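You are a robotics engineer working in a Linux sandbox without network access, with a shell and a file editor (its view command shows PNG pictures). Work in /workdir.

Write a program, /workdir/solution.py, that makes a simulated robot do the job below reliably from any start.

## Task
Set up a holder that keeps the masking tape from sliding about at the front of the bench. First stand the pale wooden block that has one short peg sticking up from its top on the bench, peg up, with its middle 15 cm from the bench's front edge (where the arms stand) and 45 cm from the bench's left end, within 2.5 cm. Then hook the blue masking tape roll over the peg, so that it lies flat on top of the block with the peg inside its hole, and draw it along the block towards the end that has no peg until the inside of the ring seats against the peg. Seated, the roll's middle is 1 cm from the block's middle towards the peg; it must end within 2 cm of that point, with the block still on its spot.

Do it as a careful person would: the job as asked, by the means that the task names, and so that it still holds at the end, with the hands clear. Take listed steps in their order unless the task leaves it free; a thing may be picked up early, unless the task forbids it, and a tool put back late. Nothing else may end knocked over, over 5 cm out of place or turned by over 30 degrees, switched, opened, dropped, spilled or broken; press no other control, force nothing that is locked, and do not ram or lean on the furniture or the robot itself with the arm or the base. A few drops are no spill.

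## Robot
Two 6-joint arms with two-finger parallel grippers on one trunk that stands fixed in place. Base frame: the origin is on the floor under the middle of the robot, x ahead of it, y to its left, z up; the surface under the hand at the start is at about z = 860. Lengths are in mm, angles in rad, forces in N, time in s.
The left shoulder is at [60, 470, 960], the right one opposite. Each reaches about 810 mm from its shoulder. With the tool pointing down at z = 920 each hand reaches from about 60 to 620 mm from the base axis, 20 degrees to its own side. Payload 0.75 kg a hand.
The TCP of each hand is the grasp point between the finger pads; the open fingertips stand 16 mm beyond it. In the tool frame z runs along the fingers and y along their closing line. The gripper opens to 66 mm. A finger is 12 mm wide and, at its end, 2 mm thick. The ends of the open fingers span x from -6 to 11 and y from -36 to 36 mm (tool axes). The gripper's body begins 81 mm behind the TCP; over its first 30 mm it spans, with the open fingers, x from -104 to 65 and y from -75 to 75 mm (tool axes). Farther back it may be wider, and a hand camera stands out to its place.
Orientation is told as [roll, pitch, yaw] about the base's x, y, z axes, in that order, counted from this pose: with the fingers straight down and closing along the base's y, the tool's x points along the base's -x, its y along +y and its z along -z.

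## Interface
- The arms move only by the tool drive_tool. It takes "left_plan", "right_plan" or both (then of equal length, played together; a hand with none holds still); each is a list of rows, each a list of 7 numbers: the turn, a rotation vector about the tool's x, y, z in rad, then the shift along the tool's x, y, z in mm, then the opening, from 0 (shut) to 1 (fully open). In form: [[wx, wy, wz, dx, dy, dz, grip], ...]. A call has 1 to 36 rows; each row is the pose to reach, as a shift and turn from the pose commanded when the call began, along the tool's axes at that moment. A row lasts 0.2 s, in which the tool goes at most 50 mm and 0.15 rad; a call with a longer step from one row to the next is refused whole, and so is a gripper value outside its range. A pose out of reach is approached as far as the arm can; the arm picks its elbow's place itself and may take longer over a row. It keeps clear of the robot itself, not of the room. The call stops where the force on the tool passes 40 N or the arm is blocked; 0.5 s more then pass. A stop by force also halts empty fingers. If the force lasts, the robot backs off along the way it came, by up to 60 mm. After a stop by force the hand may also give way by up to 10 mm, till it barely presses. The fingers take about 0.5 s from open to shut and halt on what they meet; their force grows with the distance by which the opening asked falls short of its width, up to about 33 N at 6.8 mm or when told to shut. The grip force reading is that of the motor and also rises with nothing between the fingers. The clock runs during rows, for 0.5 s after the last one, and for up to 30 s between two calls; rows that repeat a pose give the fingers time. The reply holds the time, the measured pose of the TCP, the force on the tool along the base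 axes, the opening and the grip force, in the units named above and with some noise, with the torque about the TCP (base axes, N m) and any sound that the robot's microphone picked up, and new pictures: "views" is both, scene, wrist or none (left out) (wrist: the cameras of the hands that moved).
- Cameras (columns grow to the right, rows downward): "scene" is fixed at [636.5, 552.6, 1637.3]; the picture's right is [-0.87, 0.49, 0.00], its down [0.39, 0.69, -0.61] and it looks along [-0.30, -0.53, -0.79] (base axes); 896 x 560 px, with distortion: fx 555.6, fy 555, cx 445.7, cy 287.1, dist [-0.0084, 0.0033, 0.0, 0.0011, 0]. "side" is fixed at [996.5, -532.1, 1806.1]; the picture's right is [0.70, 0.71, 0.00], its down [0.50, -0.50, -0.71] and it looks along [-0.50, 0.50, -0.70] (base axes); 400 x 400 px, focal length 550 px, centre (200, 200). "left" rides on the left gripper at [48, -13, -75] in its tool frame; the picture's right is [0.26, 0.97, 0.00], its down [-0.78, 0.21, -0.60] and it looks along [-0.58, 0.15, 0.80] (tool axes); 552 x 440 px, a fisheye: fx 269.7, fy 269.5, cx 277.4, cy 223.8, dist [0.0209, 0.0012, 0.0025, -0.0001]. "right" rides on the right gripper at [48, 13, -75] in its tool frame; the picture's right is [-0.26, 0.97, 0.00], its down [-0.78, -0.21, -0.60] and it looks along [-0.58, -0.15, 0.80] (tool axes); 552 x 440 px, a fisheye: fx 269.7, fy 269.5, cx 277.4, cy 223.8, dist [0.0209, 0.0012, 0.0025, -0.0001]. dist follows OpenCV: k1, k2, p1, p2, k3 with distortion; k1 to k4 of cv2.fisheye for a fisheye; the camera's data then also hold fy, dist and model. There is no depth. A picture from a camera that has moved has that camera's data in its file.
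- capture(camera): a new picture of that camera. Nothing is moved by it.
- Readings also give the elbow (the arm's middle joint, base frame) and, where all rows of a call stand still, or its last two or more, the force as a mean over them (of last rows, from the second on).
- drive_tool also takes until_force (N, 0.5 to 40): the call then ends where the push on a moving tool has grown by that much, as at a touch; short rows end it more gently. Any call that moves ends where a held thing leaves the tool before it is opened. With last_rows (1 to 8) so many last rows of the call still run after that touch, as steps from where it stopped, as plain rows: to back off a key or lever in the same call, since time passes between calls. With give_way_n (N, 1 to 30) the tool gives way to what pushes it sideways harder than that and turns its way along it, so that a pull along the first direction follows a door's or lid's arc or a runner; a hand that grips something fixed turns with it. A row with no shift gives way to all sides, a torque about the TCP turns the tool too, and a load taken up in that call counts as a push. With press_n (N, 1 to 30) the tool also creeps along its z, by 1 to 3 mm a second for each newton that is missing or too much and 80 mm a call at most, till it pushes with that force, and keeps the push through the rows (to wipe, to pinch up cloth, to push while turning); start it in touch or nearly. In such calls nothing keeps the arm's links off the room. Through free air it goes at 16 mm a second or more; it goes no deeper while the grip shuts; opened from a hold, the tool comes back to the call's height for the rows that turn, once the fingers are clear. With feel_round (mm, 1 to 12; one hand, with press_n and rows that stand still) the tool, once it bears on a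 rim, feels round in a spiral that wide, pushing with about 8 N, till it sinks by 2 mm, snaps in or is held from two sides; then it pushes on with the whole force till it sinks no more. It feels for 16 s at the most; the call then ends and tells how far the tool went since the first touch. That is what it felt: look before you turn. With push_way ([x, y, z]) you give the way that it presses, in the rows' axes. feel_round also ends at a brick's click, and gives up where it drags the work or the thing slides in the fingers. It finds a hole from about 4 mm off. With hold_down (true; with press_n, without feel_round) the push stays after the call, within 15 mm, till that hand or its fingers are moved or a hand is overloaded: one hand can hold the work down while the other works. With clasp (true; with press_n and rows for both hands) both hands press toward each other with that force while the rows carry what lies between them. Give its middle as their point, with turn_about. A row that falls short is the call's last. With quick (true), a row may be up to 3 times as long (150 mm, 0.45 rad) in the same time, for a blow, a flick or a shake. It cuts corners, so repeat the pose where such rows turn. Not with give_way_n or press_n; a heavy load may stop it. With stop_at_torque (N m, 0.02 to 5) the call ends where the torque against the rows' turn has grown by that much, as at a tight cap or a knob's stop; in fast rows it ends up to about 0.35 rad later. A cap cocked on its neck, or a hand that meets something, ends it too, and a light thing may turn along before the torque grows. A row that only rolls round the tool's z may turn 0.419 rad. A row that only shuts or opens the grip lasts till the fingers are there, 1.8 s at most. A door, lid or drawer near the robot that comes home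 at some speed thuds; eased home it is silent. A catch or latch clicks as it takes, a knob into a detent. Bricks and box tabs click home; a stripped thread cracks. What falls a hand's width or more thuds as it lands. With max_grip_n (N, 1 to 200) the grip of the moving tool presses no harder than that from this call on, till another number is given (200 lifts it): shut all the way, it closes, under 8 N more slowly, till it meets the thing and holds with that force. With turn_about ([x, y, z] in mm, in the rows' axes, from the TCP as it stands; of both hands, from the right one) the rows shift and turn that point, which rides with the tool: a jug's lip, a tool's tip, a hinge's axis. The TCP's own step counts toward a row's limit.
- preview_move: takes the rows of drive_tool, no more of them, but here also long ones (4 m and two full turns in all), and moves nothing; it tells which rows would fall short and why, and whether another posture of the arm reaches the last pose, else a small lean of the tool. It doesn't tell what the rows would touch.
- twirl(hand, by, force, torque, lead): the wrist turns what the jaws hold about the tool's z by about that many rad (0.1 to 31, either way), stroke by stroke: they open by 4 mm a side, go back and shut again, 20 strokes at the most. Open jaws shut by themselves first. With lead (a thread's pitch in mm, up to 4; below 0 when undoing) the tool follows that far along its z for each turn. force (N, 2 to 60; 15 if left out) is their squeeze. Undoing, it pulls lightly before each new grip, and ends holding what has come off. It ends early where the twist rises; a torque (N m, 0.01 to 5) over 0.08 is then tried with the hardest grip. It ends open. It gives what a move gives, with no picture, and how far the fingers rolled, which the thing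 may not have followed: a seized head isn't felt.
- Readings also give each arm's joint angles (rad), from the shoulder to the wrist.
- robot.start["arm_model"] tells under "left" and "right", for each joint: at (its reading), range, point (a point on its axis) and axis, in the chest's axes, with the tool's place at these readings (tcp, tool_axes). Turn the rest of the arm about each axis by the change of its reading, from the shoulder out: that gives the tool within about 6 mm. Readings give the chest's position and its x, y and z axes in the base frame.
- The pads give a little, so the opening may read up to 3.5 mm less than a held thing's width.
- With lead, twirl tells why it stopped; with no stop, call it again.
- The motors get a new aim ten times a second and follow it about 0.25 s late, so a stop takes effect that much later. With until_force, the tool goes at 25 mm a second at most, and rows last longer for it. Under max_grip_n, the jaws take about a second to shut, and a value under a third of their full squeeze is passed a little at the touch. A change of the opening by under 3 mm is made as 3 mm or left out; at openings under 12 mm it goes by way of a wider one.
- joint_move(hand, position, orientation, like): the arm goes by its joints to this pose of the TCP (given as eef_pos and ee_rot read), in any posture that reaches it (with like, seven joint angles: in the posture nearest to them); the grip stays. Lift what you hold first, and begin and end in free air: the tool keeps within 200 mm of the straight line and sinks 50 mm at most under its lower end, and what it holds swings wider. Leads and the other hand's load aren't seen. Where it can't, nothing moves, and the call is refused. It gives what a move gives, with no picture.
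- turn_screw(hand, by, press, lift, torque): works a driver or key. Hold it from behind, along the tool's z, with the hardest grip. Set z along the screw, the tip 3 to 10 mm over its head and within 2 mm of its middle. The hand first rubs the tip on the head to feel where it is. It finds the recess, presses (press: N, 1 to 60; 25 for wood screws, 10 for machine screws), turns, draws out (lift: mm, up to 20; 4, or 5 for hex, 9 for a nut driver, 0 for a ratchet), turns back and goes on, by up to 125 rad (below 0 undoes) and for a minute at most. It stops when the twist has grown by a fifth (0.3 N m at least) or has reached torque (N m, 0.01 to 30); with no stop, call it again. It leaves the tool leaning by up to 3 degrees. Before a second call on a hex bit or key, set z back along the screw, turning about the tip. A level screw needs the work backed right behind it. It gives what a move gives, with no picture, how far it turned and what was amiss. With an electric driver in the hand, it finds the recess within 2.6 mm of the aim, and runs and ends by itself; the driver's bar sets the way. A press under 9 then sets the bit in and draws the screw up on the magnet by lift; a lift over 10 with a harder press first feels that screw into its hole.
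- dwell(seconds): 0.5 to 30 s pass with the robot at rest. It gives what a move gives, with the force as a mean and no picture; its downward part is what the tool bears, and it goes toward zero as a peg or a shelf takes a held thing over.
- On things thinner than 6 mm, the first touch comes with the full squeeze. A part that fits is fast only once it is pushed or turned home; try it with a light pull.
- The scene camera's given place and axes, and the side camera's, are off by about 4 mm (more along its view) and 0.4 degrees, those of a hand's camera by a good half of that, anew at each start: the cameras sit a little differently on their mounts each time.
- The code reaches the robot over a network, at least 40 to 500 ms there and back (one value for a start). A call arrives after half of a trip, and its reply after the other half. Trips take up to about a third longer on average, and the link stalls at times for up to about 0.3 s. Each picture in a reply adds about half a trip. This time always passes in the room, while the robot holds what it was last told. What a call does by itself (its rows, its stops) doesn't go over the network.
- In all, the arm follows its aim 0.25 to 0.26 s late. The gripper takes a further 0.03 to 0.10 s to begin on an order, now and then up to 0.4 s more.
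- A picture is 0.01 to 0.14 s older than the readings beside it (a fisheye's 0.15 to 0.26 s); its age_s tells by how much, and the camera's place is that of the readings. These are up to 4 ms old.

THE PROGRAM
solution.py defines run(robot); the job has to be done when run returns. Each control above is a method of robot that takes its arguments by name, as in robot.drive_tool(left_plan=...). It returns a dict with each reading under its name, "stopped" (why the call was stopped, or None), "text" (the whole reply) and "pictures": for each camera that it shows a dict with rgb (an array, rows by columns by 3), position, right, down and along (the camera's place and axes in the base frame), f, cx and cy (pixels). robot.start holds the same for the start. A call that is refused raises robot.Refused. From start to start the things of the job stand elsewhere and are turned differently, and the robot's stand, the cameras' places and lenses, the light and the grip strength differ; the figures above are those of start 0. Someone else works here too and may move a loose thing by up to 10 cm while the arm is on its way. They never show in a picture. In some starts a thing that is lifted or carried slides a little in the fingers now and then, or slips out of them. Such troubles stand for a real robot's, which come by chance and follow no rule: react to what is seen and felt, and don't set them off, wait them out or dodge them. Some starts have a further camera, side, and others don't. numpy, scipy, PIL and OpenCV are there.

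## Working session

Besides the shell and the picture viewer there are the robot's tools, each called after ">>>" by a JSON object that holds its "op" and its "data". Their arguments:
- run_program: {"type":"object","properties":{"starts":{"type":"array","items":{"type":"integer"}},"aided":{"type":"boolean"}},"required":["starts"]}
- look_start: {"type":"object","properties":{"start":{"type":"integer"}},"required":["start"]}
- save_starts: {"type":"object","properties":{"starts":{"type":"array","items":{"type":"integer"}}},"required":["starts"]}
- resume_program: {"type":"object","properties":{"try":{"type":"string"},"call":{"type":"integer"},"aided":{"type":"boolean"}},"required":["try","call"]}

Start 0 reads:
time_s: 0.0
left_eef_pos: [317.7, 157.0, 1051.0]
left_ee_rot: [0.011, 0.007, -0.002]
left_wrist_force: [1.2, -0.7, 0.9]
left_ft_torque: [0.0, 0.03, 0.01]
left_finger_gap: 66.0
left_finger_force: 0.0
left_joint angles: [0.881, 0.164, 0.0, 1.393, 0.0, 1.599, 0.88]
left_elbow: [129.0, 386.7, 1246.0]
right_eef_pos: [335.4, -114.1, 1050.0]
right_ee_rot: [-0.01, 0.008, 0.0]
right_wrist_force: [-1.2, -0.2, 0.7]
right_ft_torque: [-0.03, 0.01, -0.03]
right_finger_gap: 66.0
right_finger_force: 0.0
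right_joint angles: [0.913, 0.332, 0.0, 1.155, 0.0, 1.669, 0.911]
right_elbow: [154.0, -347.9, 1224.2]
chest position: [0.1, -0.1, 960.2]
chest axes: [[1.0, -0.0002, 0.0], [0.0002, 1.0, 0.0], [0.0, 0.0, 1.0]]
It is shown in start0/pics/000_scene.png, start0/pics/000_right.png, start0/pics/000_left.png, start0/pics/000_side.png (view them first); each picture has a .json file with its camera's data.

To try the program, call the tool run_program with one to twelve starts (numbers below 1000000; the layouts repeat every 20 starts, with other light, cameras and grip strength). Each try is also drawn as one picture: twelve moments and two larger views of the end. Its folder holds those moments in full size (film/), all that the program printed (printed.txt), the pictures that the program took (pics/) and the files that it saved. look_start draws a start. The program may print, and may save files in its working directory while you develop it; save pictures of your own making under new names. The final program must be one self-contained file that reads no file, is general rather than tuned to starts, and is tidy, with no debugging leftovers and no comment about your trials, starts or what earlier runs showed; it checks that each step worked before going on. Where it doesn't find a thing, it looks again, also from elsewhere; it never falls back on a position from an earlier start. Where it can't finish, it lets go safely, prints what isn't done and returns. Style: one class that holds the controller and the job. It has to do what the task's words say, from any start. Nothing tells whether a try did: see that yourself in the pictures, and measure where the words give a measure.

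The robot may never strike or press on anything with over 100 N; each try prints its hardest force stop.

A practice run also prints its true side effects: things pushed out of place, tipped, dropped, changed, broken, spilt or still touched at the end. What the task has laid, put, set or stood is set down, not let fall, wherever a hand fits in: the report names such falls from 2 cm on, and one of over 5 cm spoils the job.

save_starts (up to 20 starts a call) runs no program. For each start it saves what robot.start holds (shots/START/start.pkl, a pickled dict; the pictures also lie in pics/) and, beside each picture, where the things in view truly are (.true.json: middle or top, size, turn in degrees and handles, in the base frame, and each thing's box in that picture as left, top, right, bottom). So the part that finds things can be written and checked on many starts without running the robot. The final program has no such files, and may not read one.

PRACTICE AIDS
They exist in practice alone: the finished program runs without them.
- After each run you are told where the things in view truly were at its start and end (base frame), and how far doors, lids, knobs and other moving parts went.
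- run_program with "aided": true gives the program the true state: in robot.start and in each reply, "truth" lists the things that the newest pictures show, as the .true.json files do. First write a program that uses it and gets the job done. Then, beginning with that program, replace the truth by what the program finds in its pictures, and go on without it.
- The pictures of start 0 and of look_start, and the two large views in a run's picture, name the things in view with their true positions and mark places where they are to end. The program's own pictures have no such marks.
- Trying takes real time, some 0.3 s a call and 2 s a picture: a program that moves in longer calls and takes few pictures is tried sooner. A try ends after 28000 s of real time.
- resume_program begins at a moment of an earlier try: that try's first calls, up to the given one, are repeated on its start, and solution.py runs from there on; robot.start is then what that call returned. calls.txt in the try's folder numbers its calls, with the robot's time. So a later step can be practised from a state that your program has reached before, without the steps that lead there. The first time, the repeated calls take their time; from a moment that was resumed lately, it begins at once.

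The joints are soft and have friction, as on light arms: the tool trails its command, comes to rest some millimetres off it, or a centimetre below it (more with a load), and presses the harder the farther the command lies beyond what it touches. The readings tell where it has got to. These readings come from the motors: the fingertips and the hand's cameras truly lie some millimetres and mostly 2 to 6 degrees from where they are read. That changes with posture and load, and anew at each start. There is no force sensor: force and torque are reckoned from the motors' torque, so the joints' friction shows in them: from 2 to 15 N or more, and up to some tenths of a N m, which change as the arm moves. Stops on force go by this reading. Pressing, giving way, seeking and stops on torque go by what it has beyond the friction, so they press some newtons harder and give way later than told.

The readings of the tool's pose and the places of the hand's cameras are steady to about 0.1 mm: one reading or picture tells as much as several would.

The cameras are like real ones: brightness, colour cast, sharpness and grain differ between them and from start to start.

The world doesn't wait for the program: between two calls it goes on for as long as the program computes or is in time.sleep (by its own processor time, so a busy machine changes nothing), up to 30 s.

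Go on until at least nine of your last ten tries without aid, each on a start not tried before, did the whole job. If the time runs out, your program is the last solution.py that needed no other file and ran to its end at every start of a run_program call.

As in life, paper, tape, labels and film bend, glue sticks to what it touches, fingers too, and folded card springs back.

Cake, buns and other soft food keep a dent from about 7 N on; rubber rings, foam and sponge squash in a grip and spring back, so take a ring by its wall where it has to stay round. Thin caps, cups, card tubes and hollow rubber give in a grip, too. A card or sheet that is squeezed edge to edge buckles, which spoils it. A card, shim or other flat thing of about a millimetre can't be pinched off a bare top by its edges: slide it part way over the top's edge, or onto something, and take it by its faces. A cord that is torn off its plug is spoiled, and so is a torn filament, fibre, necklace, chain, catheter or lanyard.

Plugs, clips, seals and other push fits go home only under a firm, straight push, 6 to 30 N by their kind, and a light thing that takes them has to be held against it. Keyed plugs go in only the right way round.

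```bash
cd /workdir && ls -laR . | head -50 && for f in start0/pics/*.json; do echo $f; cat $f; echo; done; nproc; free -g; python3 -V; python3 -c "import cv2, scipy, numpy; print(cv2.__version__, scipy.__version__, numpy.__version__)"
```

```text
.:
total 16
drwxr-xr-x  4 agent agent 4096 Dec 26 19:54 .
drwxr-xr-x 22 root  root  4096 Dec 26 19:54 ..
drwxr-xr-x  2 agent agent 4096 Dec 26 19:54 pics
drwxr-xr-x  3 agent agent 4096 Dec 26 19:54 start0

./pics:
total 8
drwxr-xr-x 2 agent agent 4096 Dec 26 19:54 .
drwxr-xr-x 4 agent agent 4096 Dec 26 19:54 ..

./start0:
total 12
drwxr-xr-x 3 agent agent 4096 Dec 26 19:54 .
drwxr-xr-x 4 agent agent 4096 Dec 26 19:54 ..
drwxr-xr-x 2 agent agent 4096 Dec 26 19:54 pics

./start0/pics:
total 1800
drwxr-xr-x 2 agent agent   4096 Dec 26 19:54 .
drwxr-xr-x 3 agent agent   4096 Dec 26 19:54 ..
-rw-r--r-- 1 agent agent    270 Jan  1  1970 000_left.json
-rw-r--r-- 1 agent agent 344690 Jan  1  1970 000_left.png
-rw-r--r-- 1 agent agent    273 Jan  1  1970 000_right.json
-rw-r--r-- 1 agent agent 375181 Jan  1  1970 000_right.png
-rw-r--r-- 1 agent agent    269 Jan  1  1970 000_scene.json
-rw-r--r-- 1 agent agent 822651 Jan  1  1970 000_scene.png
-rw-r--r-- 1 agent agent    196 Jan  1  1970 000_side.json
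-rw-r--r-- 1 agent agent 266648 Jan  1  1970 000_side.png
start0/pics/000_left.json
{"position": [270.1, 142.5, 1126.9], "right": [-0.2545, 0.967, 0.0108], "down": [0.7802, 0.1988, 0.593], "along": [0.5713, 0.1593, -0.8051], "f": 269.7, "cx": 277.4, "cy": 223.8, "fy": 269.5, "dist": [0.0209, 0.0012, 0.0025, -0.0001], "model": "fisheye", "age_s": 0.241}
start0/pics/000_right.json
{"position": [287.1, -102.0, 1125.5], "right": [0.2545, 0.967, -0.0122], "down": [0.7811, -0.198, 0.5922], "along": [0.5703, -0.1602, -0.8057], "f": 269.7, "cx": 277.4, "cy": 223.8, "fy": 269.5, "dist": [0.0209, 0.0012, 0.0025, -0.0001], "model": "fisheye", "age_s": 0.262}
start0/pics/000_scene.json
{"position": [636.5, 552.6, 1637.3], "right": [-0.8728, 0.4881, 0.0], "down": [0.3865, 0.6912, -0.6107], "along": [-0.298, -0.533, -0.7919], "f": 555.6, "cx": 445.7, "cy": 287.1, "fy": 555.0, "dist": [-0.0084, 0.0033, 0.0, 0.0011, 0], "model": "radial", "age_s": 0.089}
start0/pics/000_side.json
{"position": [996.5, -532.1, 1806.1], "right": [0.7037, 0.7105, 0.0], "down": [0.5001, -0.4952, -0.7104], "along": [-0.5048, 0.4999, -0.7038], "f": 549.5, "cx": 200.0, "cy": 200.0, "age_s": 0.094}
2
               total        used        free      shared  buff/cache   available
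Mem:               3           0           3           0           0           3
Swap:              0           0           0
Python 3.13.15
4.12.0 1.16.1 2.3.5
```

View /workdir/start0/pics/000_scene.png

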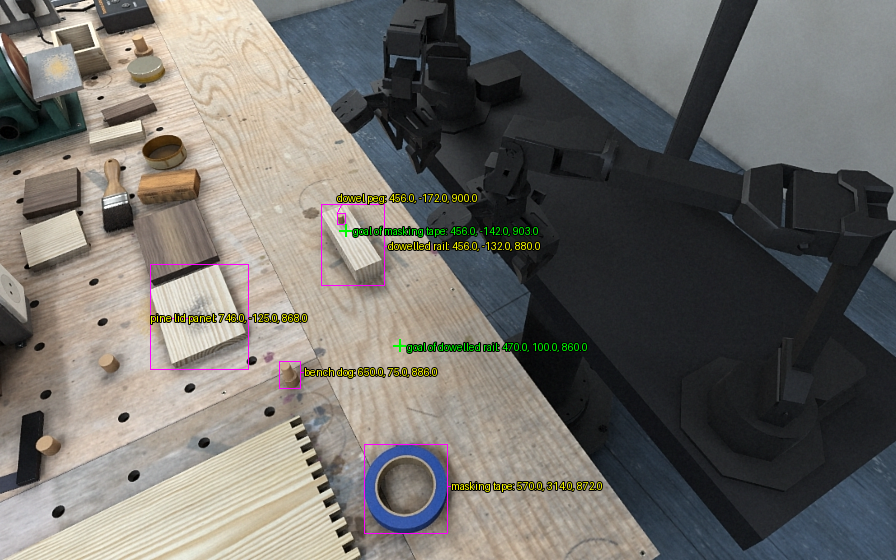

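View /workdir/start0/pics/000_right.png

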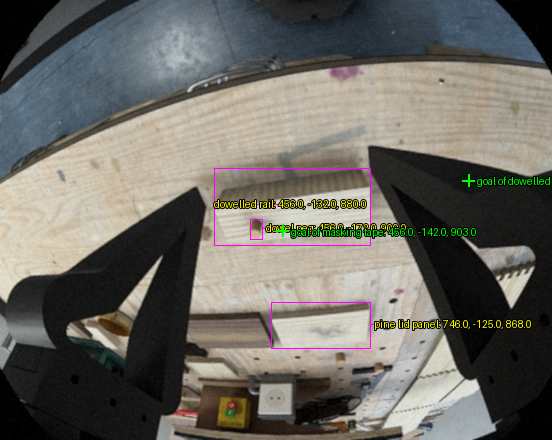

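View /workdir/start0/pics/000_left.png

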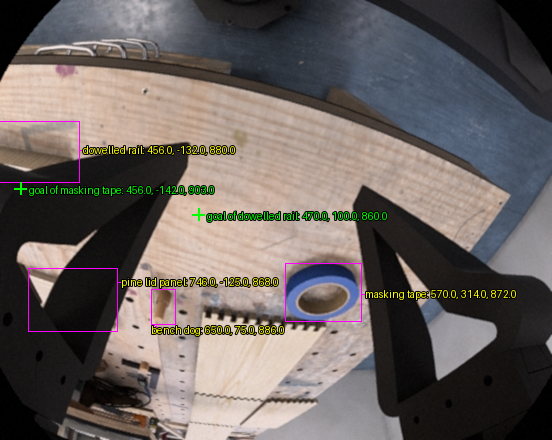

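View /workdir/start0/pics/000_side.png

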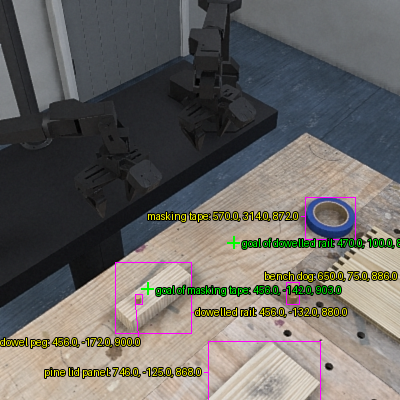

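>>> {"op": "save_starts", "data": {"starts": [0,1,2,3,4,5,6,7,8,9,10,11,12,13,14,15,16,17,18,19]}}

```text
shots/0: start.pkl, pics/000_scene.true.json, pics/000_right.true.json, pics/000_left.true.json, pics/000_side.true.json
shots/1: start.pkl, pics/000_scene.true.json, pics/000_right.true.json, pics/000_left.true.json, pics/000_side.true.json
shots/2: start.pkl, pics/000_scene.true.json, pics/000_right.true.json, pics/000_left.true.json, pics/000_side.true.json
shots/3: start.pkl, pics/000_scene.true.json, pics/000_right.true.json, pics/000_left.true.json, pics/000_side.true.json
shots/4: start.pkl, pics/000_scene.true.json, pics/000_right.true.json, pics/000_left.true.json, pics/000_side.true.json
shots/5: start.pkl, pics/000_scene.true.json, pics/000_right.true.json, pics/000_left.true.json, pics/000_side.true.json
shots/6: start.pkl, pics/000_scene.true.json, pics/000_right.true.json, pics/000_left.true.json, pics/000_side.true.json
shots/7: start.pkl, pics/000_scene.true.json, pics/000_right.true.json, pics/000_left.true.json, pics/000_side.true.json
shots/8: start.pkl, pics/000_scene.true.json, pics/000_right.true.json, pics/000_left.true.json, pics/000_side.true.json
shots/9: start.pkl, pics/000_scene.true.json, pics/000_right.true.json, pics/000_left.true.json, pics/000_side.true.json
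shots/10: start.pkl, pics/000_scene.true.json, pics/000_right.true.json, pics/000_left.true.json, pics/000_side.true.json
shots/11: start.pkl, pics/000_scene.true.json, pics/000_right.true.json, pics/000_left.true.json, pics/000_side.true.json
shots/12: start.pkl, pics/000_scene.true.json, pics/000_right.true.json, pics/000_left.true.json, pics/000_side.true.json
shots/13: start.pkl, pics/000_scene.true.json, pics/000_right.true.json, pics/000_left.true.json, pics/000_side.true.json
shots/14: start.pkl, pics/000_scene.true.json, pics/000_right.true.json, pics/000_left.true.json, pics/000_side.true.json
shots/15: start.pkl, pics/000_scene.true.json, pics/000_right.true.json, pics/000_left.true.json, pics/000_side.true.json
shots/16: start.pkl, pics/000_scene.true.json, pics/000_right.true.json, pics/000_left.true.json, pics/000_side.true.json
shots/17: start.pkl, pics/000_scene.true.json, pics/000_right.true.json, pics/000_left.true.json, pics/000_side.true.json
shots/18: start.pkl, pics/000_scene.true.json, pics/000_right.true.json, pics/000_left.true.json, pics/000_side.true.json
shots/19: start.pkl, pics/000_scene.true.json, pics/000_right.true.json, pics/000_left.true.json, pics/000_side.true.json
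```

```bash
cd /workdir && ls shots/0 shots/0/pics shots/1/pics; cat shots/0/pics/000_scene.true.json; echo; python3 -c "
import pickle,numpy as np
s=pickle.load(open('shots/0/start.pkl','rb'))
for k,v in s.items():
    if k=='pictures':
        for c,p in v.items(): print(c,{a:(b if a!='rgb' else b.shape) for a,b in p.items()})
    else: print(k,repr(v))
"
```

```text
shots/0:
pics
start.pkl

shots/0/pics:
000_left.json
000_left.png
000_left.true.json
000_right.json
000_right.png
000_right.true.json
000_scene.json
000_scene.png
000_scene.true.json
000_side.json
000_side.png
000_side.true.json

shots/1/pics:
000_left.json
000_left.png
000_left.true.json
000_right.json
000_right.png
000_right.true.json
000_scene.json
000_scene.png
000_scene.true.json
000_side.json
000_side.png
000_side.true.json
{"time_s": 0.0, "things": [{"name": "dowelled rail", "centre": [456.0, -132.0, 880.0], "size": [160.0, 50.0, 40.0], "yaw": -90.0, "tilt": 0, "foot_top_z": [860.0, 900.0], "box": [321, 204, 384, 285]}, {"name": "front of the bench", "top": [450.0, -450.0, 860.0], "size": [1700.0, 230.0], "yaw": -90.0}, {"name": "masking tape", "centre": [570.0, 314.0, 872.0], "size": [112.0, 112.0, 25.0], "yaw": -14.0, "tilt": 0, "foot_top_z": [860.0, 885.0], "box": [364, 444, 447, 533]}, {"name": "dowel peg", "centre": [456.0, -172.0, 900.0], "moves": "slides", "axis": [0.0, 0.0, -1.0], "now": 0.0, "shut_open": [0.0, 18.0], "box": [337, 213, 345, 224]}, {"name": "bench dog", "centre": [650.0, 75.0, 886.0], "size": [23.0, 23.0, 52.0], "yaw": -90.0, "tilt": 180, "foot_top_z": [860.0, 912.0], "box": [279, 361, 300, 388]}, {"name": "pine lid panel", "centre": [746.0, -125.0, 868.0], "size": [170.0, 120.0, 16.0], "yaw": -90.0, "tilt": 0, "foot_top_z": [860.0, 876.0], "box": [150, 264, 248, 369]}]}
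stopped None
text 'time_s: 0.0\nleft_eef_pos: [317.7, 157.0, 1051.0]\nleft_ee_rot: [0.011, 0.007, -0.002]\nleft_wrist_force: [1.2, -0.7, 0.9]\nleft_ft_torque: [0.0, 0.03, 0.01]\nleft_finger_gap: 66.0\nleft_finger_force: 0.0\nleft_joint angles: [0.881, 0.164, 0.0, 1.393, 0.0, 1.599, 0.88]\nleft_elbow: [129.0, 386.7, 1246.0]\nright_eef_pos: [335.4, -114.1, 1050.0]\nright_ee_rot: [-0.01, 0.008, 0.0]\nright_wrist_force: [-1.2, -0.2, 0.7]\nright_ft_torque: [-0.03, 0.01, -0.03]\nright_finger_gap: 66.0\nright_finger_force: 0.0\nright_joint angles: [0.913, 0.332, 0.0, 1.155, 0.0, 1.669, 0.911]\nright_elbow: [154.0, -347.9, 1224.2]\nchest position: [0.1, -0.1, 960.2]\nchest axes: [[1.0, -0.0002, 0.0], [0.0002, 1.0, 0.0], [0.0, 0.0, 1.0]]'
time_s 0.0
left_eef_pos [317.7, 157.0, 1051.0]
left_ee_rot [0.011, 0.007, -0.002]
left_wrist_force [1.2, -0.7, 0.9]
left_ft_torque [0.0, 0.03, 0.01]
left_finger_gap 66.0
left_finger_force 0.0
left_joint angles [0.881, 0.164, 0.0, 1.393, 0.0, 1.599, 0.88]
left_elbow [129.0, 386.7, 1246.0]
right_eef_pos [335.4, -114.1, 1050.0]
right_ee_rot [-0.01, 0.008, 0.0]
right_wrist_force [-1.2, -0.2, 0.7]
right_ft_torque [-0.03, 0.01, -0.03]
right_finger_gap 66.0
right_finger_force 0.0
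right_joint angles [0.913, 0.332, 0.0, 1.155, 0.0, 1.669, 0.911]
right_elbow [154.0, -347.9, 1224.2]
chest position [0.1, -0.1, 960.2]
chest axes [[1.0, -0.0002, 0.0], [0.0002, 1.0, 0.0], [0.0, 0.0, 1.0]]
scene {'position': array([ 636.5,  552.6, 1637.3]), 'right': array([-0.8728,  0.4881,  0.    ]), 'down': array([ 0.3865,  0.6912, -0.6107]), 'along': array([-0.298 , -0.533 , -0.7919]), 'f': 555.6, 'cx': 445.7, 'cy': 287.1, 'fy': 555.0, 'dist': array([-0.0084,  0.0033,  0.    ,  0.0011,  0.    ]), 'model': 'radial', 'age_s': 0.089, 'rgb': (560, 896, 3)}
right {'position': array([ 287.1, -102. , 1125.5]), 'right': array([ 0.2545,  0.967 , -0.0122]), 'down': array([ 0.7811, -0.198 ,  0.5922]), 'along': array([ 0.5703, -0.1602, -0.8057]), 'f': 269.7, 'cx': 277.4, 'cy': 223.8, 'fy': 269.5, 'dist': array([ 0.0209,  0.0012,  0.0025, -0.0001]), 'model': 'fisheye', 'age_s': 0.262, 'rgb': (440, 552, 3)}
left {'position': array([ 270.1,  142.5, 1126.9]), 'right': array([-0.2545,  0.967 ,  0.0108]), 'down': array([0.7802, 0.1988, 0.593 ]), 'along': array([ 0.5713,  0.1593, -0.8051]), 'f': 269.7, 'cx': 277.4, 'cy': 223.8, 'fy': 269.5, 'dist': array([ 0.0209,  0.0012,  0.0025, -0.0001]), 'model': 'fisheye', 'age_s': 0.241, 'rgb': (440, 552, 3)}
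side {'position': array([ 996.5, -532.1, 1806.1]), 'right': array([0.7037, 0.7105, 0.    ]), 'down': array([ 0.5001, -0.4952, -0.7104]), 'along': array([-0.5048,  0.4999, -0.7038]), 'f': 549.5, 'cx': 200.0, 'cy': 200.0, 'age_s': 0.094, 'rgb': (400, 400, 3)}
arm_model {'left': {'at': [0.88191, 0.16406, 0.0, 1.39207, -0.00035, 1.59802, 0.87947], 'range': [[-3.05433, 3.05433], [-1.81514, 1.22173], [0.0, 0.0], [0.03491, 3.10669], [-3.05433, 3.05433], [-1.8326, 2.19911], [-3.05433, 3.05433]], 'point': [[60.0, 470.0, -48.0], [60.0, 470.0, 0.0], [60.0, 470.0, 0.0], [128.5, 386.8, 286.3], [255.6, 232.5, 289.2], [319.2, 155.3, 290.7], [318.4, 156.3, 185.9]], 'axis': [[0.0, 0.0, -1.0], [0.7719, 0.6357, 0.0], [0.0, 0.0, 0.0], [0.7719, 0.6357, 0.0], [-0.6356, 0.7719, -0.0148], [0.7719, 0.6357, 0.0004], [0.0076, -0.0098, 0.9999]], 'slides': [False, False, False, False, False, False, False], 'tcp': [317.7, 157.2, 91.0], 'tool_axes': [[-1.0, 0.0016, 0.0068], [0.0017, 1.0, 0.0098], [-0.0068, 0.0098, -0.9999]]}, 'right': {'at': [0.91193, 0.33091, 0.0, 1.15576, 0.00087, 1.66819, 0.91036], 'range': [[-3.05433, 3.05433], [-1.81514, 1.22173], [0.0, 0.0], [0.03491, 3.10669], [-3.05433, 3.05433], [-1.8326, 2.19911], [-3.05433, 3.05433]], 'point': [[60.0, -470.0, -48.1], [60.0, -470.0, 0.0], [60.0, -470.0, 0.0], [154.2, -348.4, 264.4], [276.2, -190.8, 281.2], [337.2, -112.0, 289.6], [336.2, -113.1, 184.8]], 'axis': [[0.0, 0.0, 1.0], [-0.7907, 0.6122, 0.0], [0.0, 0.0, 0.0], [-0.7907, 0.6122, 0.0], [0.61, 0.7879, 0.084], [-0.7908, 0.6121, 0.0008], [-0.0088, -0.0101, -0.9999]], 'slides': [False, False, False, False, False, False, False], 'tcp': [335.5, -114.0, 89.8], 'tool_axes': [[-1.0, -0.0009, 0.0081], [-0.001, 0.9999, -0.0101], [-0.008, -0.0101, -0.9999]]}}
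```

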